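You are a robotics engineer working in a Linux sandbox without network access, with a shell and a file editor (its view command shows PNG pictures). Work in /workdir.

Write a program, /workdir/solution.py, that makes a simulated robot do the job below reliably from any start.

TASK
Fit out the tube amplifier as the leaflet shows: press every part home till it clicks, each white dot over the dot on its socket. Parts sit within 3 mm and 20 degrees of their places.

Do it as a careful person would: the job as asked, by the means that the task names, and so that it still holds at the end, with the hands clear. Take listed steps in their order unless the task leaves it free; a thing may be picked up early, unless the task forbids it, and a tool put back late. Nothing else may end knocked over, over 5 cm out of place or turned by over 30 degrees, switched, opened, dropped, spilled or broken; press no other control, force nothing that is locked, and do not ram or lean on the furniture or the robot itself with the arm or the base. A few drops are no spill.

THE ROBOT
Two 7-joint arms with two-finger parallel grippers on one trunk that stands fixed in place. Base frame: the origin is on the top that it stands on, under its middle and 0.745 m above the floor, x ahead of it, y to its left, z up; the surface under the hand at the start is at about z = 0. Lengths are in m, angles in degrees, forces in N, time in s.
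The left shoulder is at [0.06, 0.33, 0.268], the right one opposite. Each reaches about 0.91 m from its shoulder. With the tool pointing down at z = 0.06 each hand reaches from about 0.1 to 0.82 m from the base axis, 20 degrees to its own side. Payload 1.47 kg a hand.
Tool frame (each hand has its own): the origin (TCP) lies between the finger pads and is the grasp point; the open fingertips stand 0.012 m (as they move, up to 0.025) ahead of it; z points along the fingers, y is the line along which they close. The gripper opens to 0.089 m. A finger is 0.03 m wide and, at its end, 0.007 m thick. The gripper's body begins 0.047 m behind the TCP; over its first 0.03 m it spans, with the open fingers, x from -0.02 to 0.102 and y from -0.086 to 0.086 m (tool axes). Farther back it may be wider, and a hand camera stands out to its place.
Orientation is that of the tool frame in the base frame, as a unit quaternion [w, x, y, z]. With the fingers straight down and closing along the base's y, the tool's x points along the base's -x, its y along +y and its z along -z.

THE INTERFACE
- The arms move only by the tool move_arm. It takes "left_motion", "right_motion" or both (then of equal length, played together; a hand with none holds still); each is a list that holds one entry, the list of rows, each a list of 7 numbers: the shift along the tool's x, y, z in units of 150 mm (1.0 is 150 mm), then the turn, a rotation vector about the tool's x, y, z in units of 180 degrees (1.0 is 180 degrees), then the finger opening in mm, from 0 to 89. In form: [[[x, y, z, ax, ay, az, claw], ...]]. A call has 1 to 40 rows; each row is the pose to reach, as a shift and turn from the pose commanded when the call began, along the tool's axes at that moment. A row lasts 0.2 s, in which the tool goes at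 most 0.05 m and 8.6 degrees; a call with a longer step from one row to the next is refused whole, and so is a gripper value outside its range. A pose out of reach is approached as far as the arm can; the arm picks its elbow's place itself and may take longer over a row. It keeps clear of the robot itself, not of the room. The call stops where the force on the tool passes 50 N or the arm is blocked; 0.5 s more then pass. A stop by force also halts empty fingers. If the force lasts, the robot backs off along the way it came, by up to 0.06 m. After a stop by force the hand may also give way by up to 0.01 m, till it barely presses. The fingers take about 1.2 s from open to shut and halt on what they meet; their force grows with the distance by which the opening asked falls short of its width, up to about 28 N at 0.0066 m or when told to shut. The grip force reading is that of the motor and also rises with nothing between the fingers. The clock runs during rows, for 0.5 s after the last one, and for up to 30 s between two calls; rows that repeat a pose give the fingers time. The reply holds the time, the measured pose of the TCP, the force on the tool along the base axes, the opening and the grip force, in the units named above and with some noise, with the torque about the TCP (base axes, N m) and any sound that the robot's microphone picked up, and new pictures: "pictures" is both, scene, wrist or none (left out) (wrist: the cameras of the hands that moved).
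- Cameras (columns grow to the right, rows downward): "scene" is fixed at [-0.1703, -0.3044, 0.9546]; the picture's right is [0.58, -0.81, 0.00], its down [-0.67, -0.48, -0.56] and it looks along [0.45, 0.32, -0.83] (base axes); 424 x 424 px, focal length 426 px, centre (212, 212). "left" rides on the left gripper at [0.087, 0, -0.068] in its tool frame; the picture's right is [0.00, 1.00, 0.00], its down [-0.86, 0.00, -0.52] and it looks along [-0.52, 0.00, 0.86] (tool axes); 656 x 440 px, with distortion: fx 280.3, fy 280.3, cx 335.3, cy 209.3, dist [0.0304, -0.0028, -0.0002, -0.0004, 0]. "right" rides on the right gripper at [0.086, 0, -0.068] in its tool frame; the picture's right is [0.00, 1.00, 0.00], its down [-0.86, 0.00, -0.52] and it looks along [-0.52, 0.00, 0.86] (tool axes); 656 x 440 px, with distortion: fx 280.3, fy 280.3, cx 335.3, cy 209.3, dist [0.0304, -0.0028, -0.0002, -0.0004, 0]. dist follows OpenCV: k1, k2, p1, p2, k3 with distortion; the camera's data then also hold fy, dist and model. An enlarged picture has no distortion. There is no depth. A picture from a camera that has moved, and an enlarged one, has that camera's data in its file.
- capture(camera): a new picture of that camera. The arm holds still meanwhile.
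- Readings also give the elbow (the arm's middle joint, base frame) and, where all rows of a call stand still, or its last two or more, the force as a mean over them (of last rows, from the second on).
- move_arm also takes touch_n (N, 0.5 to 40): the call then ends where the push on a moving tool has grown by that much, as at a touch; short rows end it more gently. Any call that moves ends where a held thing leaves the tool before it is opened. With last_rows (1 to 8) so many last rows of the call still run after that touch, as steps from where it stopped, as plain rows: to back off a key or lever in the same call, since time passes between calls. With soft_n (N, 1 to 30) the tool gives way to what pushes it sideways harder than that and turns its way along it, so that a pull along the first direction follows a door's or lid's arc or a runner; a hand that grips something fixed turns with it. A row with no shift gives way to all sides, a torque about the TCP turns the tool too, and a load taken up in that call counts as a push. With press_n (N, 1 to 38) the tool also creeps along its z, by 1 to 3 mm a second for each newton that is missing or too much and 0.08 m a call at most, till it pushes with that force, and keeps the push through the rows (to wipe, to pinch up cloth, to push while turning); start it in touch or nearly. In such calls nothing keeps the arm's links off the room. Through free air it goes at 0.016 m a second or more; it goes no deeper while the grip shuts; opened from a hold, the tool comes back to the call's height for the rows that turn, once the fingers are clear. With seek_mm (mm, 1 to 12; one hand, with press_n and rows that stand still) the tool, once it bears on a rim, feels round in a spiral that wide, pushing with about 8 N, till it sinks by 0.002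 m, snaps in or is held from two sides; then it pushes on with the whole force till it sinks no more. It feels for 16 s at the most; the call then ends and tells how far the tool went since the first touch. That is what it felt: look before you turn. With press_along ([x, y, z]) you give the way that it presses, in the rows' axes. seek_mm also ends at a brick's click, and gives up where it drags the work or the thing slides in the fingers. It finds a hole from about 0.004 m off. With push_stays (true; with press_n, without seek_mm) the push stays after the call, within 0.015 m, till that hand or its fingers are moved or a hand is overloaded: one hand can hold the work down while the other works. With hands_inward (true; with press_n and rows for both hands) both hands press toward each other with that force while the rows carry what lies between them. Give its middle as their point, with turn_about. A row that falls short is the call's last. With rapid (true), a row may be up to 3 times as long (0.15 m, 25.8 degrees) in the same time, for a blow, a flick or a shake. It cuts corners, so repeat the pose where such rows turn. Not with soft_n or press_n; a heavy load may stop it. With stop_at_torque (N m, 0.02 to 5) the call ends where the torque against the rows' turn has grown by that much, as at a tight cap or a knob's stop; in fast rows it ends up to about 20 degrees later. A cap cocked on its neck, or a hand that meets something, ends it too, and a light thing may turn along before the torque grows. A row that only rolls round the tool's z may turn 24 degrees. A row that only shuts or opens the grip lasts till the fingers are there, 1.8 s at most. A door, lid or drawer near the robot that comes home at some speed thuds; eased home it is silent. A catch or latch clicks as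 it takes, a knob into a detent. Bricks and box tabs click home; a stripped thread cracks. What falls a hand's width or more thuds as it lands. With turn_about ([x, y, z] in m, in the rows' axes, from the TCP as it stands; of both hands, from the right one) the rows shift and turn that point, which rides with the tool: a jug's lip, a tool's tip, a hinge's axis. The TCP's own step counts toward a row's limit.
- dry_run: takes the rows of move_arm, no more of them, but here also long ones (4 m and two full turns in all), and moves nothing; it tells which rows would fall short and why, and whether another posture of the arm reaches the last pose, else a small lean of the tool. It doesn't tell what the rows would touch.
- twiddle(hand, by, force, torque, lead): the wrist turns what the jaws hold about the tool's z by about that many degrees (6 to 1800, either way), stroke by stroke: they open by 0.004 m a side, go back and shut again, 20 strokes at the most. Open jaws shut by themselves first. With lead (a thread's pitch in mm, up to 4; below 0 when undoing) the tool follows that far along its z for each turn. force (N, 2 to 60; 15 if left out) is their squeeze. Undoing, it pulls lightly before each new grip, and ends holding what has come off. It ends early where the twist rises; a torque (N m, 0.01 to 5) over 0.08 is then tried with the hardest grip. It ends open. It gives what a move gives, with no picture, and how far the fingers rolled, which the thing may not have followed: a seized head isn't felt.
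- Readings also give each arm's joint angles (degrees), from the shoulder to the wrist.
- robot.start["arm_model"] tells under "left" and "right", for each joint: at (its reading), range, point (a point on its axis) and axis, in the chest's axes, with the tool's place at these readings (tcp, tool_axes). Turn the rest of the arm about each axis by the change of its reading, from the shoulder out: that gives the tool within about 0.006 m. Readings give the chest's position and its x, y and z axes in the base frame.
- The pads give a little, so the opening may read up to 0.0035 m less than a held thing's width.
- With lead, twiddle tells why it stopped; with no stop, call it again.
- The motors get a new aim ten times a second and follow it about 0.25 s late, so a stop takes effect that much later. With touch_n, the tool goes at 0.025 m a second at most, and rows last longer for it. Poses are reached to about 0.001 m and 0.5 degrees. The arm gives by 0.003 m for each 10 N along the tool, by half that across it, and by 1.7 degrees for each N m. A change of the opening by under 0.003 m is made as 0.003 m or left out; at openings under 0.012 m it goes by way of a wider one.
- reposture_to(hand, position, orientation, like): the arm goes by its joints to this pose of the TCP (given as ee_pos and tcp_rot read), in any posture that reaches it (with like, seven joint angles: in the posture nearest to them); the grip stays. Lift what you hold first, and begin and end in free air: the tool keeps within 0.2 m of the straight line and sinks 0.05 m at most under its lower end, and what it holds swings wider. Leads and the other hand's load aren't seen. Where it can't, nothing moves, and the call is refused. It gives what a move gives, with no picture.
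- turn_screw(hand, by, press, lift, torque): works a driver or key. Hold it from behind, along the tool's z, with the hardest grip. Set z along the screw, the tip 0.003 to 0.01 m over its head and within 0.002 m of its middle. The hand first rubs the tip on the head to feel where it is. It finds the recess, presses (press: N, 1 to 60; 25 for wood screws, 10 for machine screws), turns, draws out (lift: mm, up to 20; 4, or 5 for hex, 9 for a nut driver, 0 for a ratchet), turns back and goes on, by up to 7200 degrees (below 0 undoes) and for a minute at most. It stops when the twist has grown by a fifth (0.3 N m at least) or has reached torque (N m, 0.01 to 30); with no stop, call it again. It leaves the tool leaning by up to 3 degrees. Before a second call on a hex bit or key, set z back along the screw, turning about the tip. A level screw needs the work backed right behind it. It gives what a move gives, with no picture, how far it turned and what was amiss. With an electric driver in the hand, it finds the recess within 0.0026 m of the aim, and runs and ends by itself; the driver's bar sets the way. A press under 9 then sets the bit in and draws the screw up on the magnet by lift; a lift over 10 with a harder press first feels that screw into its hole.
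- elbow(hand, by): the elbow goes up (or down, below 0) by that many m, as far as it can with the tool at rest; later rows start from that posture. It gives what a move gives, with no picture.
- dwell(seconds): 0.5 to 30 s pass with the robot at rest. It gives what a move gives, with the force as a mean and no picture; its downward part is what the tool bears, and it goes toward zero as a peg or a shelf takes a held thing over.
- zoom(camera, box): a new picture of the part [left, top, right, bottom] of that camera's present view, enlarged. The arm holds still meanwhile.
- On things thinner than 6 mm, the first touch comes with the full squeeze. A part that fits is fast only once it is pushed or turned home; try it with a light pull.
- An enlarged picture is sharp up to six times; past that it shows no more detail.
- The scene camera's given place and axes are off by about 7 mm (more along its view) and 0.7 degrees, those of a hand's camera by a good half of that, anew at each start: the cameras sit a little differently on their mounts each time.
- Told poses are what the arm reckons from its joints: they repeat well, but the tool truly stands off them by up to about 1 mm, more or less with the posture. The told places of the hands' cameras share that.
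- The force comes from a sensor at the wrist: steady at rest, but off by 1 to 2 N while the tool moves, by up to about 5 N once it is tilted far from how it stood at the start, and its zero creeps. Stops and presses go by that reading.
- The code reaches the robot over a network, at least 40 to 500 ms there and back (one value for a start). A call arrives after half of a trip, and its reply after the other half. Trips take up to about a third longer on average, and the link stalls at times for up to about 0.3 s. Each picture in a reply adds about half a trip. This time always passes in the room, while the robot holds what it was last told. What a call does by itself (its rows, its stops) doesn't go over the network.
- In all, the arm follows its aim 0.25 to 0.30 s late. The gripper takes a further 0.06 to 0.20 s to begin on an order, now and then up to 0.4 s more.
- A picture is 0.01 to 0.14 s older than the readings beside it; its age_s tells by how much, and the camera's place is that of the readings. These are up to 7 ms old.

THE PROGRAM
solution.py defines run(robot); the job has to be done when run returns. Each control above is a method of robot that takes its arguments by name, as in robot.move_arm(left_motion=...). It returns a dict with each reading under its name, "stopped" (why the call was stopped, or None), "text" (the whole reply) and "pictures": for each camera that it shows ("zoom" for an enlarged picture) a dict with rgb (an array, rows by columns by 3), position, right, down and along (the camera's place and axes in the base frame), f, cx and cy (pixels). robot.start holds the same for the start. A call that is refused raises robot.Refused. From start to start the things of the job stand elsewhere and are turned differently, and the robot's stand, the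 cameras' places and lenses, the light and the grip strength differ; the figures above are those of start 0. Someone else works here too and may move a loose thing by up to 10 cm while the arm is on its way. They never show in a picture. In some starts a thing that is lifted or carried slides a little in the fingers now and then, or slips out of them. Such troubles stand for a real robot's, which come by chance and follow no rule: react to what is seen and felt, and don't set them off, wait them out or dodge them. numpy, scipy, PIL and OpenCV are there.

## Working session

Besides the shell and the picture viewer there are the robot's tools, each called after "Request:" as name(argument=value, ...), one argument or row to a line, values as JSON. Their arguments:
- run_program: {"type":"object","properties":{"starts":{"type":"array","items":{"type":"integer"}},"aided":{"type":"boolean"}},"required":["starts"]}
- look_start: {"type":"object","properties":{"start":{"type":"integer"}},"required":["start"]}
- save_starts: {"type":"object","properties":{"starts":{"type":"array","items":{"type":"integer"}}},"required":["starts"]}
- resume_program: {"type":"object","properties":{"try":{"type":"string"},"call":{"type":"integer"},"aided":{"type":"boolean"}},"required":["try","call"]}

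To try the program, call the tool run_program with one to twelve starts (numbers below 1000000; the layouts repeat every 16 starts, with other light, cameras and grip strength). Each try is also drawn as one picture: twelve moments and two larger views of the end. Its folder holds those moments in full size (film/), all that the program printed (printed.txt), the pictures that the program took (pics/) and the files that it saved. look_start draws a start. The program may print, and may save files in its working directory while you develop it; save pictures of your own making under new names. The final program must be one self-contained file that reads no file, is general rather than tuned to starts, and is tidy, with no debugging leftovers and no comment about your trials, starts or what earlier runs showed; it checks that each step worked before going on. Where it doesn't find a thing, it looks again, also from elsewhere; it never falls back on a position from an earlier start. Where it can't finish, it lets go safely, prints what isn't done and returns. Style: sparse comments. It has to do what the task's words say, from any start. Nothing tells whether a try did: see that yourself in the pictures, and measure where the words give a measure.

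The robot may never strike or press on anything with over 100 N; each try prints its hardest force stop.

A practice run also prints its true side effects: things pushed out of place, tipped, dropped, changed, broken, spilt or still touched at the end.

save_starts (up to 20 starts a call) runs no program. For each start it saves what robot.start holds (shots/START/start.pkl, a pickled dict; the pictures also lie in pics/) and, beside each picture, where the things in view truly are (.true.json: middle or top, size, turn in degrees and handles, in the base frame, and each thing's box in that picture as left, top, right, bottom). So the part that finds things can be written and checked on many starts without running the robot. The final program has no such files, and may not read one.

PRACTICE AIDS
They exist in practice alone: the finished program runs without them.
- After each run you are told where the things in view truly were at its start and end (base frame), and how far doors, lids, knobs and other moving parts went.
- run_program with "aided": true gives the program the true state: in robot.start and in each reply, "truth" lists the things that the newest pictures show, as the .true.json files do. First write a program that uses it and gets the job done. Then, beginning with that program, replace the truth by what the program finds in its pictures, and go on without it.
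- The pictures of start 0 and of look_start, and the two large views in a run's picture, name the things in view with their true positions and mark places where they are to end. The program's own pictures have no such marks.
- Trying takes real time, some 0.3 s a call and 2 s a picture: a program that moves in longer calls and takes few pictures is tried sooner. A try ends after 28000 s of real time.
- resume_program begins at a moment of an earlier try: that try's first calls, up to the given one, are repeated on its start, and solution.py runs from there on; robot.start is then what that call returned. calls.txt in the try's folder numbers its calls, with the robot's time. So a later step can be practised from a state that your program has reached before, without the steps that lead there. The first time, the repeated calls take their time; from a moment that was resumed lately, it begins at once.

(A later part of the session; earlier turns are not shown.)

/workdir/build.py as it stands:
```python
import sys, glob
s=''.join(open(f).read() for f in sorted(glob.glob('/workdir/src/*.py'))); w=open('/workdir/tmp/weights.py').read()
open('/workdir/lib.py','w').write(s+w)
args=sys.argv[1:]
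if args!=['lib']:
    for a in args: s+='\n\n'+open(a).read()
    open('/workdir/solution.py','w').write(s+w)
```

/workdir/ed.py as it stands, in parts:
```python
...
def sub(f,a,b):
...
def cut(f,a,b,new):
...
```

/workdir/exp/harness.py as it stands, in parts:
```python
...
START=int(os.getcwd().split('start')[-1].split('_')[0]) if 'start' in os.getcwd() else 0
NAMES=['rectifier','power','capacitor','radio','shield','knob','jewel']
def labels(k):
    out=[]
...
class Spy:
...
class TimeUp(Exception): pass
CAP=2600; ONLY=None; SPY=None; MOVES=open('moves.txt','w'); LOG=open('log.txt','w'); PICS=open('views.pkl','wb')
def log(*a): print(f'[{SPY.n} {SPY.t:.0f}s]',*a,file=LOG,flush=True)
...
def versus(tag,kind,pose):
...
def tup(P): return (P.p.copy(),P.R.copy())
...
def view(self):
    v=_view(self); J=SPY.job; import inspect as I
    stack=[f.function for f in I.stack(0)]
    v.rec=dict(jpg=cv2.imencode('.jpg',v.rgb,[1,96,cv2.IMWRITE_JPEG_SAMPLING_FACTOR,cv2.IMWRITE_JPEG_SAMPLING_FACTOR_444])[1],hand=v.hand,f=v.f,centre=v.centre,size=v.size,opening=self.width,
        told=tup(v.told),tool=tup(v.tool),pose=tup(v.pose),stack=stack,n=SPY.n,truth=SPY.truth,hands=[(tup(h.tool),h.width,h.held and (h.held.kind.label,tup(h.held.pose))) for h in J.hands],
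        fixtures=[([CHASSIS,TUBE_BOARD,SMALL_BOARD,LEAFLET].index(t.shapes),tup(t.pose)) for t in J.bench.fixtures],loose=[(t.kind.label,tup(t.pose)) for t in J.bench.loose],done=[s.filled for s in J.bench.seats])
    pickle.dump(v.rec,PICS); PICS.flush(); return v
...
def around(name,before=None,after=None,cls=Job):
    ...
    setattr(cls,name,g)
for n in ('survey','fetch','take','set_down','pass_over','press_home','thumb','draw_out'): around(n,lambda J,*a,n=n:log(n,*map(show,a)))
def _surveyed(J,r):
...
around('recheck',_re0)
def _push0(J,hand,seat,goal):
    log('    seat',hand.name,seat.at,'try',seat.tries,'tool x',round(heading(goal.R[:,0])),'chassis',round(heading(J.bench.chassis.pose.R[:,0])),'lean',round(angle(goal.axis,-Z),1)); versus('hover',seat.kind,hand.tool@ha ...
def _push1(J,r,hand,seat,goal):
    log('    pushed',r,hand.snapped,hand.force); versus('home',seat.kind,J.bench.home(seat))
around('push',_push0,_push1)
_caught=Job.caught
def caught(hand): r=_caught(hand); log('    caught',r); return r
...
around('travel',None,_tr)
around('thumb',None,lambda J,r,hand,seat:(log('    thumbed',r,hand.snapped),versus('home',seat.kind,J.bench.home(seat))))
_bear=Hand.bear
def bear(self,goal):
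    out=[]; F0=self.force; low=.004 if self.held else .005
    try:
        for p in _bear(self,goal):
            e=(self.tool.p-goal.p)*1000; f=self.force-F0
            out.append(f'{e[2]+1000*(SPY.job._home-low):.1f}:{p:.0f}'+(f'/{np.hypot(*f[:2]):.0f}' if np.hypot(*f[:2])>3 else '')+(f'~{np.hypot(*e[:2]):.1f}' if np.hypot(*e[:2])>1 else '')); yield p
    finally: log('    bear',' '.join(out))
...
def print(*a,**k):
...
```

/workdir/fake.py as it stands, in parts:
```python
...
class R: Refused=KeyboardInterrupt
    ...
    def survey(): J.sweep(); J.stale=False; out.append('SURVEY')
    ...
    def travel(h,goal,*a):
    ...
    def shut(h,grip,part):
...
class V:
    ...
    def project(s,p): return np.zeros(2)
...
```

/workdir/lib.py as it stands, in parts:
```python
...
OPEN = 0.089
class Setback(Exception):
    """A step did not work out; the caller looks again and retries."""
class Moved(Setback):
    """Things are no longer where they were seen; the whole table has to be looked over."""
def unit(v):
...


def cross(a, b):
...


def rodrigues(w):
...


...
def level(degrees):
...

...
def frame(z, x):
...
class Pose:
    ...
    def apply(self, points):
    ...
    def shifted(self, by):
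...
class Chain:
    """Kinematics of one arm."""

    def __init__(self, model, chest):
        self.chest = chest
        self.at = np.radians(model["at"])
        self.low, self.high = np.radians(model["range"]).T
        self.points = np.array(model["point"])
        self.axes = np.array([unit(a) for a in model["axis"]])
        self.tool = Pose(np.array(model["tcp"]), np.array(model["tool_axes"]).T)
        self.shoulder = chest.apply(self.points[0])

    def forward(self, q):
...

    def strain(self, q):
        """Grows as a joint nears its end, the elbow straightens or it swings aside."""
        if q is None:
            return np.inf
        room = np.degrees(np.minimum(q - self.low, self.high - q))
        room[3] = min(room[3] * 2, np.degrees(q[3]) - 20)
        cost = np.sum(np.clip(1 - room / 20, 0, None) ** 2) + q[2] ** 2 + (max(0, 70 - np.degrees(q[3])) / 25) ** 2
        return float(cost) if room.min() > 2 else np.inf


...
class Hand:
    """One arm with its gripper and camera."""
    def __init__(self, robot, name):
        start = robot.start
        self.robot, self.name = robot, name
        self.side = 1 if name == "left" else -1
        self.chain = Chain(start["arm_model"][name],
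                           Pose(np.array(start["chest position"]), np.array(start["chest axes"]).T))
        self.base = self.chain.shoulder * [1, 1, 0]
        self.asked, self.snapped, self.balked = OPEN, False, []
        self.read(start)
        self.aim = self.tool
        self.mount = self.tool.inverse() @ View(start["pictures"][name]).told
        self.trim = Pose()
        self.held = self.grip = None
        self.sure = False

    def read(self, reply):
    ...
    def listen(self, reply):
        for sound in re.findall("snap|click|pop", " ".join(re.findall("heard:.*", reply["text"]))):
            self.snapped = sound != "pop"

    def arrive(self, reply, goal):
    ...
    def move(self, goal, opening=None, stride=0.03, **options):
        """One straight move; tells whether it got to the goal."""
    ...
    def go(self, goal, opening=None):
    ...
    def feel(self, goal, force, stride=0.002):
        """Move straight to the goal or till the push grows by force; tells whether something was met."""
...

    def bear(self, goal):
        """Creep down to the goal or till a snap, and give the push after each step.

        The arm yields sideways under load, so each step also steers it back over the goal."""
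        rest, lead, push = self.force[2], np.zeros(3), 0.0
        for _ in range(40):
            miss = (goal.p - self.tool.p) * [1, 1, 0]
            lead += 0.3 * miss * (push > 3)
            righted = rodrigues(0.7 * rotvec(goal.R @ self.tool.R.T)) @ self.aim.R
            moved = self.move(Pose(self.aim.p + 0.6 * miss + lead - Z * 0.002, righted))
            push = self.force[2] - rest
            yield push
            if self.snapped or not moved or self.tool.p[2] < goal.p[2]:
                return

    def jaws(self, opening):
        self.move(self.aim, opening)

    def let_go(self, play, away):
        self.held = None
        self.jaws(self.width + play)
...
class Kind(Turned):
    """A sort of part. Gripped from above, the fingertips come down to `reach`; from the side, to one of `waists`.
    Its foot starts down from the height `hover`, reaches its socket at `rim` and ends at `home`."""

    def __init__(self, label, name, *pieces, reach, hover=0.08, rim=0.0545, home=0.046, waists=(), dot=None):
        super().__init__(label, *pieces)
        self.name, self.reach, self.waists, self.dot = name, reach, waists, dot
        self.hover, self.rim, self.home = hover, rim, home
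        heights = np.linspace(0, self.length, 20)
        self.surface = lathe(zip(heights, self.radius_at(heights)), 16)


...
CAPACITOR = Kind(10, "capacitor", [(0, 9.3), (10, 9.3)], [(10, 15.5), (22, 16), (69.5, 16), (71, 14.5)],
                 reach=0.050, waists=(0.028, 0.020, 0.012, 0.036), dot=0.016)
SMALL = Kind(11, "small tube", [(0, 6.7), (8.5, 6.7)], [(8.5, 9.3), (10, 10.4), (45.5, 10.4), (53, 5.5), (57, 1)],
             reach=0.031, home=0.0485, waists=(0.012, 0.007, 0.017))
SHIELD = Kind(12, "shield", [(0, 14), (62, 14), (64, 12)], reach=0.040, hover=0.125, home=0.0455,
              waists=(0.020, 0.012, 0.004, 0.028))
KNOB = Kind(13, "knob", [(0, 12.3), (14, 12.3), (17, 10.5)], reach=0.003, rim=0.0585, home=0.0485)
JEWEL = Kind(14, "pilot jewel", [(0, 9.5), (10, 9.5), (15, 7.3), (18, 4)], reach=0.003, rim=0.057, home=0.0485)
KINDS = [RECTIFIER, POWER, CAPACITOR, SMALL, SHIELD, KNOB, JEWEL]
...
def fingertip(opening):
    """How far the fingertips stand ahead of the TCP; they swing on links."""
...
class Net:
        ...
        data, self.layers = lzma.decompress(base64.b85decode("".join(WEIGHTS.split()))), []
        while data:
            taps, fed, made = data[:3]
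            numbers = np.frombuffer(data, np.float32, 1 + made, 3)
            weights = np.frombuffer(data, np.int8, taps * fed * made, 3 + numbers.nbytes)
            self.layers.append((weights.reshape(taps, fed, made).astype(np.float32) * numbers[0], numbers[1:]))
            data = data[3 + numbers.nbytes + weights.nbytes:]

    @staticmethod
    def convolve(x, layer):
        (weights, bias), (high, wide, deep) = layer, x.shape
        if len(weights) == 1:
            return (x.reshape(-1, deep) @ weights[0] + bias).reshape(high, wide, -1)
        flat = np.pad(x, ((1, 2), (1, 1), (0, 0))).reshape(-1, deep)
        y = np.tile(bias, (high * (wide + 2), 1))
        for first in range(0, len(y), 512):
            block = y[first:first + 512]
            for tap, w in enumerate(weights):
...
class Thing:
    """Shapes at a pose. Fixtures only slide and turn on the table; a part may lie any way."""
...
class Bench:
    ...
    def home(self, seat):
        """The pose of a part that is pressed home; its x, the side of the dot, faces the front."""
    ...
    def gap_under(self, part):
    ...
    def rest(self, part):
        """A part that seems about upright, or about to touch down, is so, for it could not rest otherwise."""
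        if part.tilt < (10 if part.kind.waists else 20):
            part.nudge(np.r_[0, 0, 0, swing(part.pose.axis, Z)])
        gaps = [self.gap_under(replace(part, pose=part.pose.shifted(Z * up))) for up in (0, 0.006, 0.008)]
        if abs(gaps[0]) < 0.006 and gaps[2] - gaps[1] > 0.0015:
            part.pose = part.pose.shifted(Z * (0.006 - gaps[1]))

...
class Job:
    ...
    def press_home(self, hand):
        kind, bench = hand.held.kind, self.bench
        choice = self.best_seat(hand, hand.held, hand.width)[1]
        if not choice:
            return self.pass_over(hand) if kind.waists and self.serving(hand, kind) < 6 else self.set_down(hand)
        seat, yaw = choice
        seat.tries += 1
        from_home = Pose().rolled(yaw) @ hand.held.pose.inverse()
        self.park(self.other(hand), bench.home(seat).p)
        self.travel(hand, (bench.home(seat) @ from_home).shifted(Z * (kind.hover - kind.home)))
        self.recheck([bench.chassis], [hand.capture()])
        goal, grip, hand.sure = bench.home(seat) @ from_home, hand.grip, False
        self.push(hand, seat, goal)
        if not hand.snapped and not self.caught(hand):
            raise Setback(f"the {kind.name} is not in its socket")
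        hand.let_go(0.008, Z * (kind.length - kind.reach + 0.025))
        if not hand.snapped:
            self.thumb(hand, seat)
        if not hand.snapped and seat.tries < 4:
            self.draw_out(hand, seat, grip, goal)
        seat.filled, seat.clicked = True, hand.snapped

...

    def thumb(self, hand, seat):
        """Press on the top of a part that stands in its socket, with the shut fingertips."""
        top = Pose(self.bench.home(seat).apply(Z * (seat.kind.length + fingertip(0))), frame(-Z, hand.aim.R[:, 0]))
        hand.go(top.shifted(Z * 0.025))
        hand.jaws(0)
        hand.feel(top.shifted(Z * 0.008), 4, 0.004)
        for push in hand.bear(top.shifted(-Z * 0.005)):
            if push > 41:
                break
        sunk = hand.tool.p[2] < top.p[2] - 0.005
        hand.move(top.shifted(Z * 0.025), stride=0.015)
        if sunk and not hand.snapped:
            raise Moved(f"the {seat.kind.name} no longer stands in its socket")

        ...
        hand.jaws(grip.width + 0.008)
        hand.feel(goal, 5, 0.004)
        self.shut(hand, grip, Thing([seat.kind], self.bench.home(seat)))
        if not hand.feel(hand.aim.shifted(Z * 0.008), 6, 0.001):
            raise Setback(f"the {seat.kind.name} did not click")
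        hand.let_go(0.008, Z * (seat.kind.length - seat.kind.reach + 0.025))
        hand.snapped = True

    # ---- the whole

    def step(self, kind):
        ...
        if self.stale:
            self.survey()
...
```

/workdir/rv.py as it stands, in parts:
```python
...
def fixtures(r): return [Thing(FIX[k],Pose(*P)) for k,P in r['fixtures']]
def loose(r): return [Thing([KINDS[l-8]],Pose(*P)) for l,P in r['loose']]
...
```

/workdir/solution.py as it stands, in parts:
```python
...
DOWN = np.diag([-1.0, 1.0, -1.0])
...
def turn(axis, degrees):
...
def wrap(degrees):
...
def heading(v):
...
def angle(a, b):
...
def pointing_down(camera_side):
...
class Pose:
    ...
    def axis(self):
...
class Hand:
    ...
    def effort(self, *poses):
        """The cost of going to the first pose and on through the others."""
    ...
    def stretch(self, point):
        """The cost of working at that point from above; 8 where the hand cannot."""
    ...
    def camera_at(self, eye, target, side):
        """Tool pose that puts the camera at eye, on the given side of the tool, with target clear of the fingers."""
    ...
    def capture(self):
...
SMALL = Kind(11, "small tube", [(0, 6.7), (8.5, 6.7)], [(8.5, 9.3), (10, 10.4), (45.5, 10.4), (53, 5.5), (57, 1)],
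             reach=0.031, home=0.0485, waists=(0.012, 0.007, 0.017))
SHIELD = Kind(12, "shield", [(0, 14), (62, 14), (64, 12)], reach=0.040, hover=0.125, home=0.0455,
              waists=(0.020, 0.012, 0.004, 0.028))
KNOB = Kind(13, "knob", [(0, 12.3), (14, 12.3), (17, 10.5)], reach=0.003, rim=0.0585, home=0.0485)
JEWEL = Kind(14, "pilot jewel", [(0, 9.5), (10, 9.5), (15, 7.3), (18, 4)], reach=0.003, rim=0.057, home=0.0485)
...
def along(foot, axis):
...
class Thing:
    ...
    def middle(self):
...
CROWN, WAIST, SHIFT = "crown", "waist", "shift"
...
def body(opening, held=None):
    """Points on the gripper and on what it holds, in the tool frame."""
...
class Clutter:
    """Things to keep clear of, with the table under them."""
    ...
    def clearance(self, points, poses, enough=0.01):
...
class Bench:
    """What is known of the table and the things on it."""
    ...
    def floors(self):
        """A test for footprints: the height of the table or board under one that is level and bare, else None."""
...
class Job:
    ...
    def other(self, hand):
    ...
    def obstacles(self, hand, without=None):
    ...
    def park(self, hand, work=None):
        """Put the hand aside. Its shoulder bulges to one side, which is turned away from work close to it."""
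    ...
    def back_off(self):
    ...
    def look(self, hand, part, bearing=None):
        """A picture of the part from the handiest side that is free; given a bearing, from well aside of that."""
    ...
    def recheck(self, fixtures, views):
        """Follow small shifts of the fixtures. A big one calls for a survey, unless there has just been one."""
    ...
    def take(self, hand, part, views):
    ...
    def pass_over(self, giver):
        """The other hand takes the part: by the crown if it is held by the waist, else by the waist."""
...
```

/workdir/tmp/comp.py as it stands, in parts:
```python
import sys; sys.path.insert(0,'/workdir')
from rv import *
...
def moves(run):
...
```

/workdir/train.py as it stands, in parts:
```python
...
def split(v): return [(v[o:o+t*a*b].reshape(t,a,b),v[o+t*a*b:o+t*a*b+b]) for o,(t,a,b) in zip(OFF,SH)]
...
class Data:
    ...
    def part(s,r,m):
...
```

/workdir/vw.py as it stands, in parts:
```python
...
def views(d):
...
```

```bash
cd /workdir && cat ed.py && cat > tmp/e1.py <<'E'
import sys; sys.path.insert(0,'/workdir')
from ed import *
sub('B','''    """Kinematics of one arm."""
''','''    """Kinematics of one arm."""

    STIFFNESS = np.array([1300, 1100, 750, 750, 500, 700, 700])  # N m per radian
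''')
sub('B','''    def strain(self, q):''','''    def yielding(self, q):
        """How far the tool shifts and turns for each newton that pushes it up."""
        tool, points, axes = self.forward(q)
        J = np.vstack([np.cross(axes, tool.p - points).T, axes.T])
        return np.split(J @ (J[2] / self.STIFFNESS), 2)

    def strain(self, q):''')
sub('B','self.asked, self.snapped, self.balked = OPEN, False, []','self.asked, self.clicks, self.balked = OPEN, 0, []')
sub('B','''        for sound in re.findall("snap|click|pop", " ".join(re.findall("heard:.*", reply["text"]))):
            self.snapped = sound != "pop"
''','''        """Count the clicks of parts going home, less the pops of parts coming loose."""
        for sound in re.findall("snap|click|pop", " ".join(re.findall("heard:.*", reply["text"]))):
            self.clicks += -1 if sound == "pop" else 1
''')
cut('B','    def bear(self, goal):','    def jaws(self','''    def bear(self, goal):
        """Creep down to the goal, and give the push after each step.

        The arm yields sideways under load, so it aims beside the goal by as much. It also follows a guide a little."""
        rest, (shift, tip), load, guided = self.force, self.chain.yielding(self.q), np.zeros(3), np.zeros(3)
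        for _ in range(45):
            coming = load[2] + 3 * (load[2] > 2)
            aim = goal.p + guided - coming * shift
            moved = self.move(Pose(np.r_[aim[:2], self.aim.p[2] - 0.002], rodrigues(-coming * tip) @ goal.R))
            load = self.force - rest
            guided = np.clip(guided + 0.0002 * (load - np.clip(load, -0.7, 0.7)), -0.0015, 0.0015)
            yield load[2]
            if not moved or self.tool.p[2] < goal.p[2]:
                return

    def ease(self):
        """Take the load off without stirring."""
        self.move(self.tool)

''')
sub('C','''    Its foot starts down from the height `hover`, reaches its socket at `rim` and ends at `home`."""

    def __init__(self, label, name, *pieces, reach, hover=0.08, rim=0.0545, home=0.046, waists=(), dot=None):''','''    Its foot starts down from the height `hover`, reaches its socket at `rim` and ends at `home`.
    It finds the mouth from `play` away, and slips in under a push of less than `probe`."""

    def __init__(self, label, name, *pieces, reach, hover=0.08, rim=0.054, home=0.046, play=0.0016, probe=4.5,
                 waists=(), dot=None):''')
sub('C','self.hover, self.rim, self.home = hover, rim, home','self.hover, self.rim, self.home, self.play, self.probe = hover, rim, home, play, probe')
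sub('C','reach=0.050, waists=(0.028','reach=0.050, probe=10, waists=(0.028')
sub('C','reach=0.031, home=0.0485,','reach=0.031, home=0.0485, play=0.00095,')
sub('C','''hover=0.125, home=0.0455,
              waists''','''hover=0.125, rim=0.056, home=0.0455,
              play=0.00095, waists''')
sub('C','rim=0.0585, home=0.0485)','rim=0.0585, home=0.0485, play=0.0007)')
sub('C','rim=0.057, home=0.0485)','rim=0.057, home=0.0485,\n             play=0.00095)')
cut('G','        self.push(hand, seat, goal)\n','    @staticmethod\n    def caught','''        clicks = hand.clicks
        self.push(hand, seat, goal)
        goal = hand.tool
        clicked = hand.clicks > clicks and (goal @ hand.held.pose).p[2] < kind.home + 0.005
        if not clicked and not self.caught(hand):
            raise Setback(f"the {kind.name} is not in its socket")
        hand.let_go(0.008, Z * (kind.length - kind.reach + 0.025))
        if not clicked or hand.clicks <= clicks:
            clicked = self.thumb(hand, seat, clicks) or seat.tries < 4 and self.holds(hand, seat, grip, goal)
        seat.filled, seat.clicked = True, clicked

    @staticmethod
    def push(hand, seat, goal):
        """Feel about for the mouth of the socket, and press the part in as hard as the grip allows."""
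        kind, clicks = seat.kind, hand.clicks
        lattice = [kind.play * 3 ** 0.5 * (i * level(0) + j * level(60)) for i in range(-3, 4) for j in range(-3, 4)]
        offsets = sorted((goal.R @ way * [1, 1, 0] for way in lattice if np.linalg.norm(way) < 0.003), key=np.linalg.norm)
        clear, deep = goal.shifted(Z * (kind.rim - kind.home + 0.003)), (kind.home + kind.rim) / 2
        if hand.feel(clear, 5, 0.004):
            hand.move(hand.aim.shifted(Z * 0.006))
            raise Setback(f"the {kind.name} meets something over its socket")
        for offset in offsets + offsets[:1]:
            hand.move(clear.shifted(offset))
            entered, touched = False, 0.0
            for push in hand.bear(goal.shifted(offset - Z * 0.004)):
                foot = kind.home + (hand.tool.p - goal.p)[2]
                touched = touched or foot * (push > 2.5)
                entered |= hand.clicks > clicks or foot < max(deep, touched - 0.0015 * (1 + (kind.probe < 5)))
                if push > (34 if entered else kind.probe + seat.tries - 1) or (hand.clicks > clicks and push > 3):
                    break
            if entered:
                return hand.ease()
            deep = max(deep, foot - 0.0035)
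            clear = clear.shifted(Z * max(0, hand.tool.p[2] + 0.002 - clear.p[2]))
            hand.move(clear.shifted(offset))
        raise Setback(f"the {kind.name} does not go into its socket")

''')
cut('G','    def thumb(self, hand, seat):','    # ---- the whole','''    def thumb(self, hand, seat, clicks):
        """Press on the top of a part that stands in its socket, with the shut fingertips; tells whether it clicked."""
        top = Pose(self.bench.home(seat).apply(Z * (seat.kind.length + fingertip(0))), frame(-Z, hand.aim.R[:, 0]))
        hand.go(top.shifted(Z * 0.025))
        hand.jaws(0)
        hand.feel(top.shifted(Z * 0.008), 4, 0.004)
        for push in hand.bear(top.shifted(-Z * 0.005)):
            if push > 42 or (hand.clicks > clicks and push > 3):
                break
        over = hand.tool.p[2] - top.p[2]
        hand.ease()
        hand.move(top.shifted(Z * 0.025), stride=0.015)
        if over < -0.005 and hand.clicks <= clicks:
            raise Moved(f"the {seat.kind.name} no longer stands in its socket")
        return hand.clicks > clicks and over < 0.004

    def holds(self, hand, seat, grip, goal):
        """Take hold again of a part that gave no click. If a light pull does not lift it, it is home after all."""
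        hand.jaws(grip.width + 0.008)
        hand.feel(goal, 5, 0.004)
        self.shut(hand, grip, Thing([seat.kind], self.bench.home(seat)))
        if not hand.feel(hand.aim.shifted(Z * 0.008), 4, 0.001):
            raise Setback(f"the {seat.kind.name} did not click")
        hand.let_go(0.008, Z * (seat.kind.length - seat.kind.reach + 0.025))
        return True

''')
sub('F','''        gaps = [self.gap_under(replace(part, pose=part.pose.shifted(Z * up))) for up in (0, 0.006, 0.008)]
        if abs(gaps[0]) < 0.006 and gaps[2] - gaps[1] > 0.0015:
            part.pose = part.pose.shifted(Z * (0.006 - gaps[1]))''','''        gap, wider = (self.gap_under(replace(part, pose=part.pose.shifted(Z * up))) for up in (0.005, 0.007))
        if 0 < gap < 0.011 and wider - gap > 0.0015:
            part.pose = part.pose.shifted(Z * (0.005 - gap))''')
E
python3 tmp/e1.py && python3 - <<'E'
import re
s=open('/workdir/exp/harness.py').read()
s=s.replace("'thumb','draw_out')","'thumb','holds')")
s=s.replace("""def _push0(J,hand,seat,goal):""","""def _push0(hand,seat,goal):
    J=SPY.job; J._goal=goal""").replace("""def _push1(J,r,hand,seat,goal):
    log('    pushed',r,hand.snapped,hand.force); versus('home',seat.kind,J.bench.home(seat))
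around('push',_push0,_push1)""","""def _push1(hand,r,seat,goal):
    d=(hand.tool.p-goal.p)*1000; log('    pushed',seat.kind.name,r,'clicks',hand.clicks-SPY.job._c,'F',hand.force,'off base',d[:2],'tool',(goal.R.T@d)[:2],'z %.1f'%d[2]); versus('home',seat.kind,SPY.job.bench.home(seat))
around('push',_push0,_push1); Job.push=staticmethod(Job.push)""").replace("J._home=seat.kind.home","J._home=seat.kind.home; J._c=hand.clicks")
s=s.replace("lambda J,r,hand,seat:(log('    thumbed',r,hand.snapped)","lambda J,r,hand,seat,c:(log('    thumbed',r,hand.clicks-c)")
s=s.replace("if np.hypot(*f[:2])>3 else","if np.hypot(*f[:2])>2 else")
open('/workdir/exp/harness.py','w').write(s)
E
grep -n "snapped" src/* exp/harness.py fake.py; export OMP_NUM_THREADS=1; python3 build.py lib; cd tmp; python3 - <<'E'
from comp import *
np.set_printoptions(precision=2)
class Rb: pass
rb=Rb(); rb.start=pickle.load(open(f'/workdir/shots/0/start.pkl','rb')); H={n:Hand(rb,n) for n in('left','right')}
seen=set()
for m in moves('031_start0'):
    if m['tag'] and m['tag'] not in seen:
        seen.add(m['tag']); h=H[m['hand']]; s,t=h.chain.yielding(np.radians(m['q'])); e=unit((np.array(m['p'])-h.base)*[1,1,0]); print(m['tag'],s@e*1e3,s@np.cross(Z,e)*1e3,s[2]*1e3+.26,np.degrees(t@np.cross(Z,e)))
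E
```

```text
F={k[0].upper():f'/workdir/src/{k}.py' for k in('a_base','b_arm','c_shapes','d_sight','e_grips','f_bench','g_job')}
def sub(f,a,b):
    f=F.get(f,f); s=open(f).read(); assert s.count(a)==1,(f,a,s.count(a)); open(f,'w').write(s.replace(a,b))
def cut(f,a,b,new):
    f=F.get(f,f); s=open(f).read(); i=s.index(a); j=s.index(b,i); open(f,'w').write(s[:i]+new+s[j:])
fake.py:16:        h.move(goal); h.snapped=True; out.append(f'>{h.name[0]}{J.best_seat(h,h.held,h.width)[0]:.1f}')
('left', 1) 0.32591522609883816 0.0037120975659459556 0.5702384623737132 -0.052756061794095116
('left', 2) 0.32143677778514607 0.0061393282178666565 0.5544882837584595 -0.05156607698436295
('left', 3) 0.34375315257287403 -0.0029162716078046324 0.6268530639270627 -0.05646860815100454
('left', 4) 0.33334284397026426 -0.0010208296964846245 0.5815003219084522 -0.053554408077154975
('left', 5) 0.3232104802653239 0.004543183756801957 0.557669969531211 -0.051970209950276576
('left', 6) 0.32810369952385715 0.0011515620479373829 0.5764213578538995 -0.053312517989959354
('right', 1) 0.2792925802683389 0.002963500041099593 0.4401718446789933 -0.04116276793307478
('right', 2) 0.28368302768700515 -6.401724391250912e-05 0.4429624391137333 -0.04188781520149361
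('right', 3) 0.2888751602143597 -0.0009479225097847955 0.4556580637703963 -0.043348715049925116
('right', 4) 0.2881049249837278 -0.0016015797528714118 0.45407663965180817 -0.04315531890563265
('right', 5) 0.2846009776949471 0.00011853724696791093 0.44493504239134773 -0.04213099713801445
('right', 6) 0.2900393531016659 -0.001343344904366396 0.4586792221460454 -0.04365825442067566
```

```bash
cd /workdir && sed -i 's/h.snapped=True/h.clicks+=1/' fake.py && sed -i 's/done=\[s.filled for s in J.bench.seats\])/done=[s.filled for s in J.bench.seats],**EXTRA())/; s/^CAP=2600; ONLY=None;/EXTRA=dict; CAP=2600; ONLY=None;/' exp/harness.py && cat > exp/d3.py <<'E'
CAP=1500
MODE={100:'T',99:'T',105:'T',97:'T',110:'T',104:'S',107:'S',102:'S'}.get(START,'P')
if MODE=='P': ONLY=[SMALL,SHIELD,KNOB,JEWEL]
else:
    KNOWN=labels(START%16); RNG=np.random.default_rng(START); ST=dict(flip=False,want=0)
    if START%16==8:
        for p in KNOWN:
            if p.kind is SHIELD and np.linalg.norm(p.middle[:2]-[.185,-.173])<.02: p.doubt=True
    def flipped(kind,P): return along(P.apply(Z*kind.length),-P.axis)
    def refresh(only=None):
        held=[(h.held.kind,(h.tool@h.held.pose).apply(Z*h.held.kind.length/2)) for h in SPY.job.hands if h.held]; hit=[]
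        for p in KNOWN:
            T=[t for t in SPY.truth if NAMES[p.kind.label-8] in t['name'] and not any(k is p.kind and np.linalg.norm(c-t['centre'])<.03 for k,c in held)]
            T=[t for t in T if min((q for q in KNOWN if q.kind is p.kind),key=lambda q:np.linalg.norm(q.middle-t['centre'])) is p]
            if not T: continue
            t=min(T,key=lambda t:np.linalg.norm(p.middle-t['centre'])); d=np.linalg.norm(p.middle-t['centre'])
            if d>(.12 if p is only else .04): continue
            hit.append(p)
            if d<.002 and abs(t['tilt']-p.tilt)<3 and not getattr(p,'fresh',0): continue
            az=heading(p.pose.axis); o=min((wrap(t['yaw']+k-az) for k in(90,-90)),key=abs)
            if abs(t['tilt']-90)<4 and abs(o)<35: az+=o
            ax=np.sin(np.radians(t['tilt']))*level(az)+np.cos(np.radians(t['tilt']))*Z; log('    oracle',p.kind.name,f'moved {d*1000:.0f} tilt {p.tilt:.0f}->{t["tilt"]} az {o:.0f}')
            p.pose=along(np.array(t['centre'])-ax*p.kind.length/2,ax); p.fresh=0
        return hit
    def EXTRA():
        refresh(); return dict(known=[(p.kind.label,tup(p.pose),id(p),getattr(p,'doubt',False)) for p in KNOWN],flip=ST['flip'])
    def update(B,views,spot):
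        p=min(KNOWN,key=lambda p:np.linalg.norm(p.middle-spot)); u=views[-1].project(p.middle); u=np.clip(u,[61,41],[594,398]).astype(int).tolist()
        SPY.zoom(camera=views[-1].hand,box=[u[0]-60,u[1]-40,u[0]+60,u[1]+40])
        if p not in refresh(p): log('    lost',p.kind.name); KNOWN.remove(p)
        B.loose=[replace(q) for q in KNOWN]
    Bench.update=update
    Job.confirm=lambda J,hand,views:None
    Job.measure=lambda J,hand,views:None
    _gf=grips_for
    def grips_for(kind):
        g,tips,ways=_gf(kind)
        if kind.waists: return g,tips,ways
        k=[i for i,x in enumerate(g) if x.use!=CROWN and abs(x.tool.axis[2])<.9]; return [g[i] for i in k],tips[k],ways[k]
    def lay(J,hand,wanted,near):
        held,points,floor=hand.held,body(hand.width,hand.held),J.bench.floors()
        lean=min((turn(Y,a) for a in range(-40,41)),key=lambda R:abs(angle(DOWN@R@held.pose.axis,Z)-wanted)+.1*angle(R[2],Z))
        square=np.array(list(itertools.product(np.linspace(-1,1,9),np.linspace(-1,1,7),[0]))); J.park(J.other(hand)); clutter=Clutter(J.obstacles(hand))
        for i in range(1500):
            spot=np.r_[near+RNG.normal(0,.06+i*.0002,2),0]; R=pointing_down(RNG.uniform(0,360))@lean
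            offset=np.r_[(R@held.middle)[:2],(points@R[2]).min()]; m=.014 if held.kind.waists else .004
            patch=(square*[max(held.kind.length/2,held.kind.radius+m),held.kind.radius+m,0])@turn(Z,heading(R@held.pose.axis)).T; h=floor(spot+patch)
            if h is None or not .26<np.linalg.norm(spot-hand.base)<.52 or spot[0]<.19: continue
            goal=Pose(spot+Z*h-offset,R)
            if clutter.clearance(body(hand.width+.016),[goal.shifted(Z*.008)])<.005 or hand.effort(goal,goal.shifted(Z*.2))>2.5: continue
            J.travel(hand,goal.shifted(Z*.025))
            if not hand.feel(goal.shifted(Z*.008),4,.005): hand.feel(goal.shifted(-Z*.003),2.5,.0015)
            P=hand.tool@held.pose; p=Thing(held.shapes,flipped(held.kind,P) if ST['flip'] else P); p.fresh=1; p.doubt=ST['doubt']; hand.let_go(.016,Z*.05); ST['flip']=False
            KNOWN.append(p); J.bench.loose=[replace(q) for q in KNOWN]; log('laid',p.kind.name,round(p.tilt)); hand.jaws(OPEN); hand.capture(); return p
        raise Setback('no spot')
    def extra_view(J,hand,p):
        for _ in range(30):
            if RNG.random()<.5: eye=p.middle*[1,1,0]+RNG.uniform(0,.2)*level(RNG.uniform(0,360))+Z*RNG.uniform(.3,.39); pose=hand.camera_at(eye,eye-Z,RNG.uniform(0,360))
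            else: way=RNG.uniform(0,360); eye=p.middle*[1,1,0]+RNG.uniform(.05,.17)*level(way)+Z*RNG.uniform(.22,.28); pose=hand.camera_at(eye,p.middle,way+RNG.uniform(-60,60))
            if hand.effort(pose,pose.shifted(Z*.04))<1.2 and Clutter(J.obstacles(hand)).clearance(body(OPEN),[pose],.04)>.03: J.travel(hand,pose,OPEN); return hand.capture()
    def cycle(J):
        B=J.bench; B.loose=[replace(q) for q in KNOWN]; kinds=[KNOB,KNOB,JEWEL] if MODE=='T' else [SHIELD,SHIELD,SHIELD,SMALL]
        kind=kinds[RNG.integers(len(kinds))]; c=[p for p in KNOWN if p.kind is kind]
        if not c: return
        c.sort(key=lambda p:RNG.random()-(.7 if p.tilt<10 and not kind.waists else 0)); p=c[0]
        hand=min(J.hands,key=lambda h:h.stretch(p.middle)+np.linalg.norm(p.middle-h.base)); J.park(J.other(hand),p.middle)
        first,b=J.look(hand,p); views=[first,J.look(hand,p,b)[0]]; J.recheck(B.fixtures[:3],views); B.update(views,p.middle)
        if p not in KNOWN: return
        part=B.loose[KNOWN.index(p)]; hand_over=kind.waists and RNG.random()<.55; flip=hand_over and kind is SHIELD and RNG.random()<.6
        if flip: part.pose=flipped(kind,part.pose)
        J.misses=J.misses[-3:]; J.take(hand,part,views); KNOWN.remove(p); ST['flip']=flip; ST['doubt']=getattr(p,'doubt',False)
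        if hand_over and hand.grip.use==WAIST: J.pass_over(hand); J.pass_over(J.other(hand))
    def put(J,hand):
        kind=hand.held.kind; u=RNG.random()
        if kind.waists and angle(hand.held.pose.axis,-Z)<40: return J.pass_over(hand)
        p=lay(J,hand,90 if kind.waists or u<.7 else 180 if u<.88 and kind is KNOB else 0,np.array([.3,.16*hand.side]))
        for _ in range(2): extra_view(J,hand,p)
    Job.set_down=lambda J,hand:lay(J,hand,90,np.array([.3,.16*hand.side]))
    def run(robot):
        global SPY
        SPY=Spy(robot); J=SPY.job=Job(SPY); J.survey(); trouble=False
        for _ in range(300):
            try:
                if trouble: J.back_off()
                trouble=False; hand=next((h for h in J.hands if h.held),None)
                put(J,hand) if hand else cycle(J)
            except (Setback,SPY.Refused) as e:
                log('**',e); trouble=True
                if not any(h.held for h in J.hands): ST['flip']=False
            except Exception: log(traceback.format_exc()[-1500:]); break
        builtins.print('t',round(SPY.t))
E
python3 build.py exp/harness.py exp/d3.py && python3 -c "import ast;ast.parse(open('solution.py').read())"; sed -i 's/^CAP=1500/CAP=260/' solution.py
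```

```text
(no output)
```

Request:
run_program(
  starts=[100,104,96],
  aided=true,
)

```text
start 100: the program ran to its end; ended at 264 s after 176 calls; force stops 0; side effects: ta knob1 is still touched; picture: runs/032_start100/film.png
truly, at the start (base frame, m): tube amplifier chassis middle [0.21, 0.125, 0.059], turned -174.0 degrees; black power tube middle [0.411, 0.505, 0.026], turned -177.0 degrees; black power tube middle [0.365, 0.433, 0.06], turned -117.0 degrees; black power tube middle [0.502, 0.42, 0.016], turned -168.0 degrees; black power tube middle [0.36, 0.301, 0.06], turned -98.0 degrees; brown rectifier tube middle [0.231, 0.431, 0.029], turned -159.0 degrees; blue capacitor middle [0.306, 0.632, 0.017], turned -101.0 degrees; blue capacitor middle [0.224, 0.332, 0.027], turned 164.0 degrees; small radio tube middle [0.419, -0.138, 0.02], turned -180.0 degrees; tube shield middle [0.244, -0.179, 0.024], turned -162.0 degrees; small radio tube middle [0.292, 0.01, 0.01], turned 95.0 degrees; tube shield middle [0.321, -0.302, 0.024], turned -38.0 degrees; small radio tube middle [0.31, -0.204, 0.02], turned 167.0 degrees; tube shield middle [0.249, -0.333, 0.024], turned 22.0 degrees; amplifier knob middle [0.128, -0.11, 0.012], turned 109.0 degrees; amplifier knob middle [0.175, -0.205, 0.019], turned 177.0 degrees
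truly, at the end (base frame, m): tube amplifier chassis middle [0.21, 0.125, 0.059], turned -174.0 degrees; black power tube middle [0.411, 0.505, 0.026], turned -177.0 degrees; black power tube middle [0.365, 0.433, 0.06], turned -117.0 degrees; black power tube middle [0.502, 0.42, 0.016], turned -168.0 degrees; black power tube middle [0.36, 0.301, 0.06], turned -98.0 degrees; blue capacitor middle [0.224, 0.332, 0.027], turned 164.0 degrees; small radio tube middle [0.419, -0.138, 0.02], turned -180.0 degrees; tube shield middle [0.244, -0.179, 0.024], turned -162.0 degrees; small radio tube middle [0.292, 0.01, 0.01], turned 95.0 degrees; tube shield middle [0.321, -0.302, 0.024], turned -38.0 degrees; small radio tube middle [0.31, -0.204, 0.02], turned 167.0 degrees; tube shield middle [0.249, -0.333, 0.024], turned 22.0 degrees; amplifier knob middle [0.128, -0.11, 0.192], turned 109.0 degrees; amplifier knob middle [0.239, -0.016, 0.012], turned 130.0 degrees; amplifier knob middle [0.101, -0.215, 0.009], turned -97.0 degrees; second tube amplifier parts board middle [0.285, -0.205, 0.011], turned -90.0 degrees
t 261

start 104: the program ran to its end; ended at 265 s after 138 calls; force stops 0; side effects: none; picture: runs/032_start104/film.png
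truly, at the start (base frame, m): tube amplifier chassis middle [0.206, -0.033, 0.059], turned 180.0 degrees; black power tube middle [0.224, 0.184, 0.026], turned 52.0 degrees; black power tube middle [0.369, 0.317, 0.037], turned -96.0 degrees; black power tube middle [0.224, 0.09, 0.016], turned -92.0 degrees; black power tube middle [0.366, 0.157, 0.06], turned -98.0 degrees; brown rectifier tube middle [0.18, 0.268, 0.029], turned -89.0 degrees; blue capacitor middle [0.228, 0.375, 0.027], turned -109.0 degrees; blue capacitor middle [0.387, 0.065, 0.017], turned -99.0 degrees; small radio tube middle [0.34, -0.351, 0.021], turned -1.0 degrees; tube shield middle [0.416, -0.465, 0.024], turned 108.0 degrees; small radio tube middle [0.273, -0.159, 0.011], turned -56.0 degrees; tube shield middle [0.185, -0.173, 0.014], turned -32.0 degrees; small radio tube middle [0.253, -0.341, 0.02], turned -23.0 degrees; tube shield middle [0.249, -0.455, 0.024], turned -114.0 degrees; tube amplifier leaflet middle [0.545, -0.05, 0.133], turned -90.0 degrees; second tube amplifier parts board middle [0.288, -0.354, 0.011], turned -90.0 degrees
truly, at the end (base frame, m): tube amplifier chassis middle [0.206, -0.033, 0.059], turned 180.0 degrees; black power tube middle [0.224, 0.184, 0.026], turned 52.0 degrees; black power tube middle [0.224, 0.09, 0.016], turned -92.0 degrees; black power tube middle [0.366, 0.157, 0.06], turned -98.0 degrees; brown rectifier tube middle [0.18, 0.268, 0.029], turned -89.0 degrees; blue capacitor middle [0.228, 0.375, 0.027], turned -109.0 degrees; blue capacitor middle [0.387, 0.065, 0.017], turned -99.0 degrees; small radio tube middle [0.34, -0.351, 0.021], turned -1.0 degrees; tube shield middle [0.416, -0.465, 0.024], turned 108.0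 degrees; tube shield middle [0.185, -0.173, 0.014], turned -32.0 degrees; small radio tube middle [0.253, -0.341, 0.02], turned -23.0 degrees; tube shield middle [0.394, -0.147, 0.014], turned 158.0 degrees; amplifier knob middle [0.178, -0.291, 0.019], turned -113.0 degrees; amplifier knob middle [0.18, -0.345, 0.019], turned -177.0 degrees; amplifier knob middle [0.171, -0.469, 0.019], turned 34.0 degrees; second tube amplifier parts board middle [0.288, -0.354, 0.011], turned -90.0 degrees
t 261

start 96: the program ran to its end; ended at 262 s after 175 calls; force stops 0; side effects: none; picture: runs/032_start96/film.png
truly, at the start (base frame, m): tube amplifier chassis middle [0.297, 0.159, 0.059], turned 177.0 degrees; black power tube middle [0.42, 0.554, 0.06], turned -82.0 degrees; black power tube middle [0.37, 0.578, 0.024], turned 15.0 degrees; black power tube middle [0.42, 0.422, 0.06], turned -60.0 degrees; black power tube middle [0.263, 0.341, 0.026], turned -132.0 degrees; brown rectifier tube middle [0.266, 0.47, 0.029], turned 137.0 degrees; blue capacitor middle [0.276, 0.557, 0.026], turned 54.0 degrees; blue capacitor middle [0.36, 0.291, 0.016], turned -73.0 degrees; small radio tube middle [0.347, -0.285, 0.02], turned -171.0 degrees; tube shield middle [0.331, -0.05, 0.024], turned -7.0 degrees; small radio tube middle [0.367, -0.119, 0.021], turned 121.0 degrees; tube shield middle [0.464, -0.132, 0.024], turned 8.0 degrees; small radio tube middle [0.285, -0.13, 0.021], turned 150.0 degrees; tube shield middle [0.572, -0.269, 0.014], turned 2.0 degrees; amplifier knob middle [0.22, -0.156, 0.019], turned -129.0 degrees; amplifier knob middle [0.271, -0.028, 0.019], turned -24.0 degrees
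truly, at the end (base frame, m): tube amplifier chassis middle [0.297, 0.159, 0.059], turned 177.0 degrees; black power tube middle [0.42, 0.554, 0.06], turned -82.0 degrees; black power tube middle [0.37, 0.578, 0.024], turned 15.0 degrees; black power tube middle [0.42, 0.422, 0.06], turned -60.0 degrees; black power tube middle [0.263, 0.341, 0.026], turned -132.0 degrees; brown rectifier tube middle [0.266, 0.47, 0.029], turned 137.0 degrees; blue capacitor middle [0.276, 0.557, 0.026], turned 54.0 degrees; blue capacitor middle [0.36, 0.291, 0.016], turned -73.0 degrees; small radio tube middle [0.3, 0.199, 0.077], turned -138.0 degrees; tube shield middle [0.331, -0.05, 0.024], turned -7.0 degrees; small radio tube middle [0.337, -0.138, 0.02], turned 123.0 degrees; tube shield middle [0.464, -0.132, 0.024], turned 8.0 degrees; small radio tube middle [0.354, 0.196, 0.077], turned -117.0 degrees; tube shield middle [0.572, -0.269, 0.014], turned 2.0 degrees; amplifier knob middle [0.22, -0.156, 0.019], turned -129.0 degrees; amplifier knob middle [0.271, -0.028, 0.019], turned -24.0 degrees
cpu 17 t 261 MB 174 clicked .......x.x.......
```

```bash
cd /workdir && for s in 100 104 96; do echo == $s; grep -v "before\|width\|REFUSED" runs/032_start$s/log.txt | cut -c1-190 | head -48; done
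```

```text
== 100
[0 0s] survey
[38 48s]     found [1, 4, 2, 3, 3, 3, 1] fix [(0, np.float64(0.96)), (2, np.float64(0.95)), (1, np.float64(0.94)), (3, np.float64(0.72))] trim [[0.9, -1.1, 0.7], [-1.4, -2.4, -3.0]]
[43 60s]     recheck [(np.float64(0.64), 339, np.float64(2.3)), (np.float64(0.0), 18, np.float64(0.0)), (np.float64(0.95), 426, np.float64(1.4))]
[44 60s]     lost pilot jewel
[52 73s]     recheck [(np.float64(0.92), 47, np.float64(1.9)), (np.float64(0.92), 237, np.float64(1.5)), (np.float64(0.0), 0, np.float64(0.0))]
[53 73s]     lost knob
[64 92s] take left [ 175. -204.   19.] 
[71 104s]     grip left shift cost 4.4 lean 30 w 24.6 open 41 F [ 0.   0.1 -0.3]
[82 126s] laid knob 70
[84 128s]     oracle knob moved 6 tilt 70->87 az 9
[97 142s] take left [392. 128.  12.] 
[104 155s]     grip left shift cost 3.7 lean 27 w 24.6 open 41 F [-0.1  0.1 -0.2]
[113 171s] laid knob 20
[115 173s]     oracle knob moved 9 tilt 20->0 az 59
[129 193s]     recheck [(np.float64(0.96), 812, np.float64(1.6)), (np.float64(0.96), 244, np.float64(0.9)), (np.float64(0.97), 152, np.float64(0.8))]
[130 193s] take left [379. 166.   9.] 
[137 204s]     grip left shift cost 4.5 lean 30 w 24.6 open 41 F [-0.3  0.1 -0.4]
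[146 221s] laid knob 70
[148 222s]     oracle knob moved 3 tilt 70->87 az -8
[165 247s]     recheck [(np.float64(0.75), 190, np.float64(2.8)), (np.float64(0.88), 118, np.float64(0.8)), (np.float64(0.8), 9, np.float64(0.6))]
[166 247s] take left [ 127. -109.   12.] 
[173 258s]     grip left shift cost 3.7 lean 27 w 24.6 open 41 F [0.  0.  0.1]
[175 261s] ut
    p=lay(J,hand,90 if kind.waists or u<.7 else 180 if u<.88 and kind is KNOB else 0,np.array([.3,.16*hand.side]))
  File "solution.py", line 1902, in lay
    square=np.array(list(itertools.product(np.linspace(-1,1,9),np.linspace(-1,1,7),[0]))); J.park(J.other(hand)); clutter=Clutter(J.obstacles(hand))
                                                                                           ~~~~~~^^^^^^^^^^^^^^^
  File "solution.py", line 1275, in park
    self.park(self.other(hand))
    ~~~~~~~~~^^^^^^^^^^^^^^^^^^
  File "solution.py", line 1277, in park
    self.travel(hand, min((Pose(spot, pointing_down(yaw)) for yaw in yaws), key=hand.effort))
    ~~~~~~~~~~~^^^^^^^^^^^^^^^^^^^^^^^^^^^^^^^^^^^^^^^^^^^^^^^^^^^^^^^^^^^^^^^^^^^^^^^^^^^^^^
  File "solution.py", line 1786, in g
    try: r=f(self,*a,**k)
           ~^^^^^^^^^^^^^
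  File "solution.py", line 1256, in travel
    hand.go(up)
    ~~~~~~~^^^^
  File "solution.py", line 1786, in g
    try: r=f(self,*a,**k)
           ~^^^^^^^^^^^^^
  File "solution.py", line 293, in go
    if not self.move(goal, opening) or self.tool.gap(goal)[0] > 0.004:
           ~~~~~~~~~^^^^^^^^^^^^^^^
  File "solution.py", line 290, in move
    return self.arrive(self.robot.move_arm(**{self.name + "_motion": [rows]}, **options), goal)
                       ~~~~~~~~~~~~~~~~~~~^^^^^^^^^^^^^^^^^^^^^^^^^^^^^^^^^^^^^^^^^^^^^^
== 104
[0 0s] survey
[76 129s]     found [1, 4, 2, 2, 3, 3, 1] fix [(0, np.float64(0.93)), (2, np.float64(0.97)), (1, np.float64(0.94)), (3, np.float64(0.66))] trim [[0.9, 1.8, -2.8], [2.8, -1.2, -2.7]]
[83 150s]     recheck [(np.float64(0.84), 37, np.float64(3.4)), (np.float64(0.97), 332, np.float64(0.3)), (np.float64(0.0), 0, np.float64(0.0))]
[84 150s] take right [ 248. -455.   24.] 
[90 169s]     grip right waist cost 0.4 lean 7 w 28.0 open 44 F [0.1 0.  0. ]
[92 173s] pass_over right
[100 188s]     grip left crown cost 0.0 lean 45 w 28.0 open 44 F [ 1.4 -0.2 -1. ]
[111 207s] pass_over left
[119 223s]     grip right waist cost 0.2 lean 45 w 28.0 open 44 F [-0.6  0.1 -0.4]
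[129 246s] laid shield 90
[131 248s]     oracle shield moved 1 tilt 90->90 az 0
[137 261s] Traceback (most recent call last):
  File "solution.py", line 1945, in run
    put(J,hand) if hand else cycle(J)
                             ~~~~~^^^
  File "solution.py", line 1926, in cycle
    first,b=J.look(hand,p); views=[first,J.look(hand,p,b)[0]]; J.recheck(B.fixtures[:3],views); B.update(views,p.middle)
            ~~~~~~^^^^^^^^
  File "solution.py", line 1343, in look
    self.travel(hand, choice[2], OPEN)
    ~~~~~~~~~~~^^^^^^^^^^^^^^^^^^^^^^^
  File "solution.py", line 1786, in g
    try: r=f(self,*a,**k)
           ~^^^^^^^^^^^^^
  File "solution.py", line 1257, in travel
    if all(hand.swing_to(stop, posture) for stop, posture in zip(stops, postures[1:])):
       ~~~^^^^^^^^^^^^^^^^^^^^^^^^^^^^^^^^^^^^^^^^^^^^^^^^^^^^^^^^^^^^^^^^^^^^^^^^^^^^
  File "solution.py", line 1257, in <genexpr>
    if all(hand.swing_to(stop, posture) for stop, posture in zip(stops, postures[1:])):
           ~~~~~~~~~~~~~^^^^^^^^^^^^^^^
  File "solution.py", line 332, in swing_to
    reply = self.robot.reposture_to(hand=self.name, position=goal.p.tolist(), orientation=[w, x, y, z],
                                    like=np.degrees(posture).tolist())
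  File "solution.py", line 1754, in call
    if s.t>CAP: raise TimeUp()
                ^^^^^^^^^^^^^^
<run_path>.TimeUp

== 96
[0 0s] survey
[38 53s]     found [1, 4, 2, 3, 3, 3, 1] fix [(0, np.float64(0.96)), (2, np.float64(0.98)), (1, np.float64(0.94)), (3, np.float64(0.78))] trim [[-1.6, -3.4, 5.7], [1.1, 1.4, 0.9]]
[38 53s] fetch small tube
[45 69s] take right [ 285. -131.   15.] 
[51 80s]     grip right waist cost 0.6 lean 3 w 20.8 open 37 F [ 0.4  0.3 -0.4]
[53 83s] pass_over right
[59 92s]     refind [ 0. -0.  0.  0. -0.  0.] 0.0 0
[61 96s]     grip left crown cost 0.0 lean 45 w 20.8 open 37 F [-0.4  0.  -0.5]
[72 112s]     refind [-0.3 -0.6  2.5  0.1  0.   2.5] 0.63 29
[72 112s]     held foot [ 0.5 -0.6 58.2] tilt [0.4 0.6] 0.63
[72 112s]     held true-est [-0.4  1.1  0.2] tilt 45 44 yaw -154.0 -85
[72 112s] press_home left
[76 119s]     seat left (-0.055, -0.04) try 1 tool x -54 chassis 176 lean 0.8
[76 119s]     hover true-est [0.  0.8 0.6] tilt 1 0 yaw -117.0 -54
[87 130s]     heard: snap
[87 130s]     bear 54.8:-0 52.9:0 50.7:0 49.2:-0 48.5:4/3~1.0 48.5:4/2 48.4:10 48.3:12 47.2:14~1.2
[88 131s]     pushed small tube None clicks 1 F [-0.3 -0.2  0.5] off base [ 0.1 -1.2] tool [1.  0.6] z -1.3
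[88 131s]     home true-est [-0.7 -0.8  0. ] tilt 0 0 yaw -117.0 176
[90 134s] fetch small tube
[98 145s]     recheck [(np.float64(0.92), 90, np.float64(2.2)), (np.float64(0.97), 499, np.float64(1.8)), (np.float64(0.77), 12, np.float64(0.5))]
[98 145s] take right [ 346. -286.   15.] 
[104 157s]     grip right waist cost 0.6 lean 1 w 20.8 open 37 F [-0.1 -0.6 -0.3]
[106 160s] pass_over right
[112 170s]     refind [ 1.2 -0.   0.   1.2  0.1 -0. ] 0.38 8
[114 174s]     grip left crown cost 0.0 lean 45 w 20.8 open 37 F [-0.5  0.  -0.7]
[125 190s]     refind [ 0.4 -0.3  2.5 -0.1 -0.1  2.5] 0.58 55
[125 190s]     held foot [ 0.4 -0.3 58.7] tilt [-0.3  0.3] 0.58
[125 190s]     held true-est [-0.8  1.1  0.5] tilt 45 45 yaw -169.0 -89
[125 190s] press_home left
[129 196s]     recheck [(np.float64(0.97), 651, np.float64(2.3))]
[129 196s]     seat left (0, -0.04) try 1 tool x -63 chassis 176 lean 0.4
[129 196s]     hover true-est [-0.1  0.9  1.5] tilt 1 0 yaw -138.0 -63
[140 207s]     heard: snap
[140 207s]     bear 54.9:0 52.7:0 51.9:2 51.1:1/3 48.1:2 47.9:8 47.9:8/2 47.8:12 46.6:14~1.2
[141 208s]     pushed small tube None clicks 1 F [ 0.1 -1.3  0.5] off base [ 0.1 -1.3] tool [1.2 0.4] z -1.9
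[141 208s]     home true-est [ 0.2 -0.3  0. ] tilt 0 0 yaw -138.0 176
[143 211s] fetch small tube
[152 224s]     recheck [(np.float64(0.81), 325, np.float64(0.3)), (np.float64(0.99), 414, np.float64(2.0)), (np.float64(0.8), 111, np.float64(4.4))]
[152 224s] take left [ 365. -117.   12.] 
[159 236s]     grip left shift cost 4.5 lean 6 w 20.8 open 37 F [ 0.   0.2 -0.3]
[161 239s] set_down left
[168 252s] fetch small tube
[174 261s] ^^^^^^^^^^^^^^^^^^^^^^^^^^^^^^^^^^^^^^^^^^^^^^^^^^^^^
  File "solution.py", line 1702, in persist
    step()
    ~~~~^^
  File "solution.py", line 1714, in <lambda>
    if not self.persist(lambda: self.step(kind), lambda: len(self.bench.vacant(kind)) < vacant):
```

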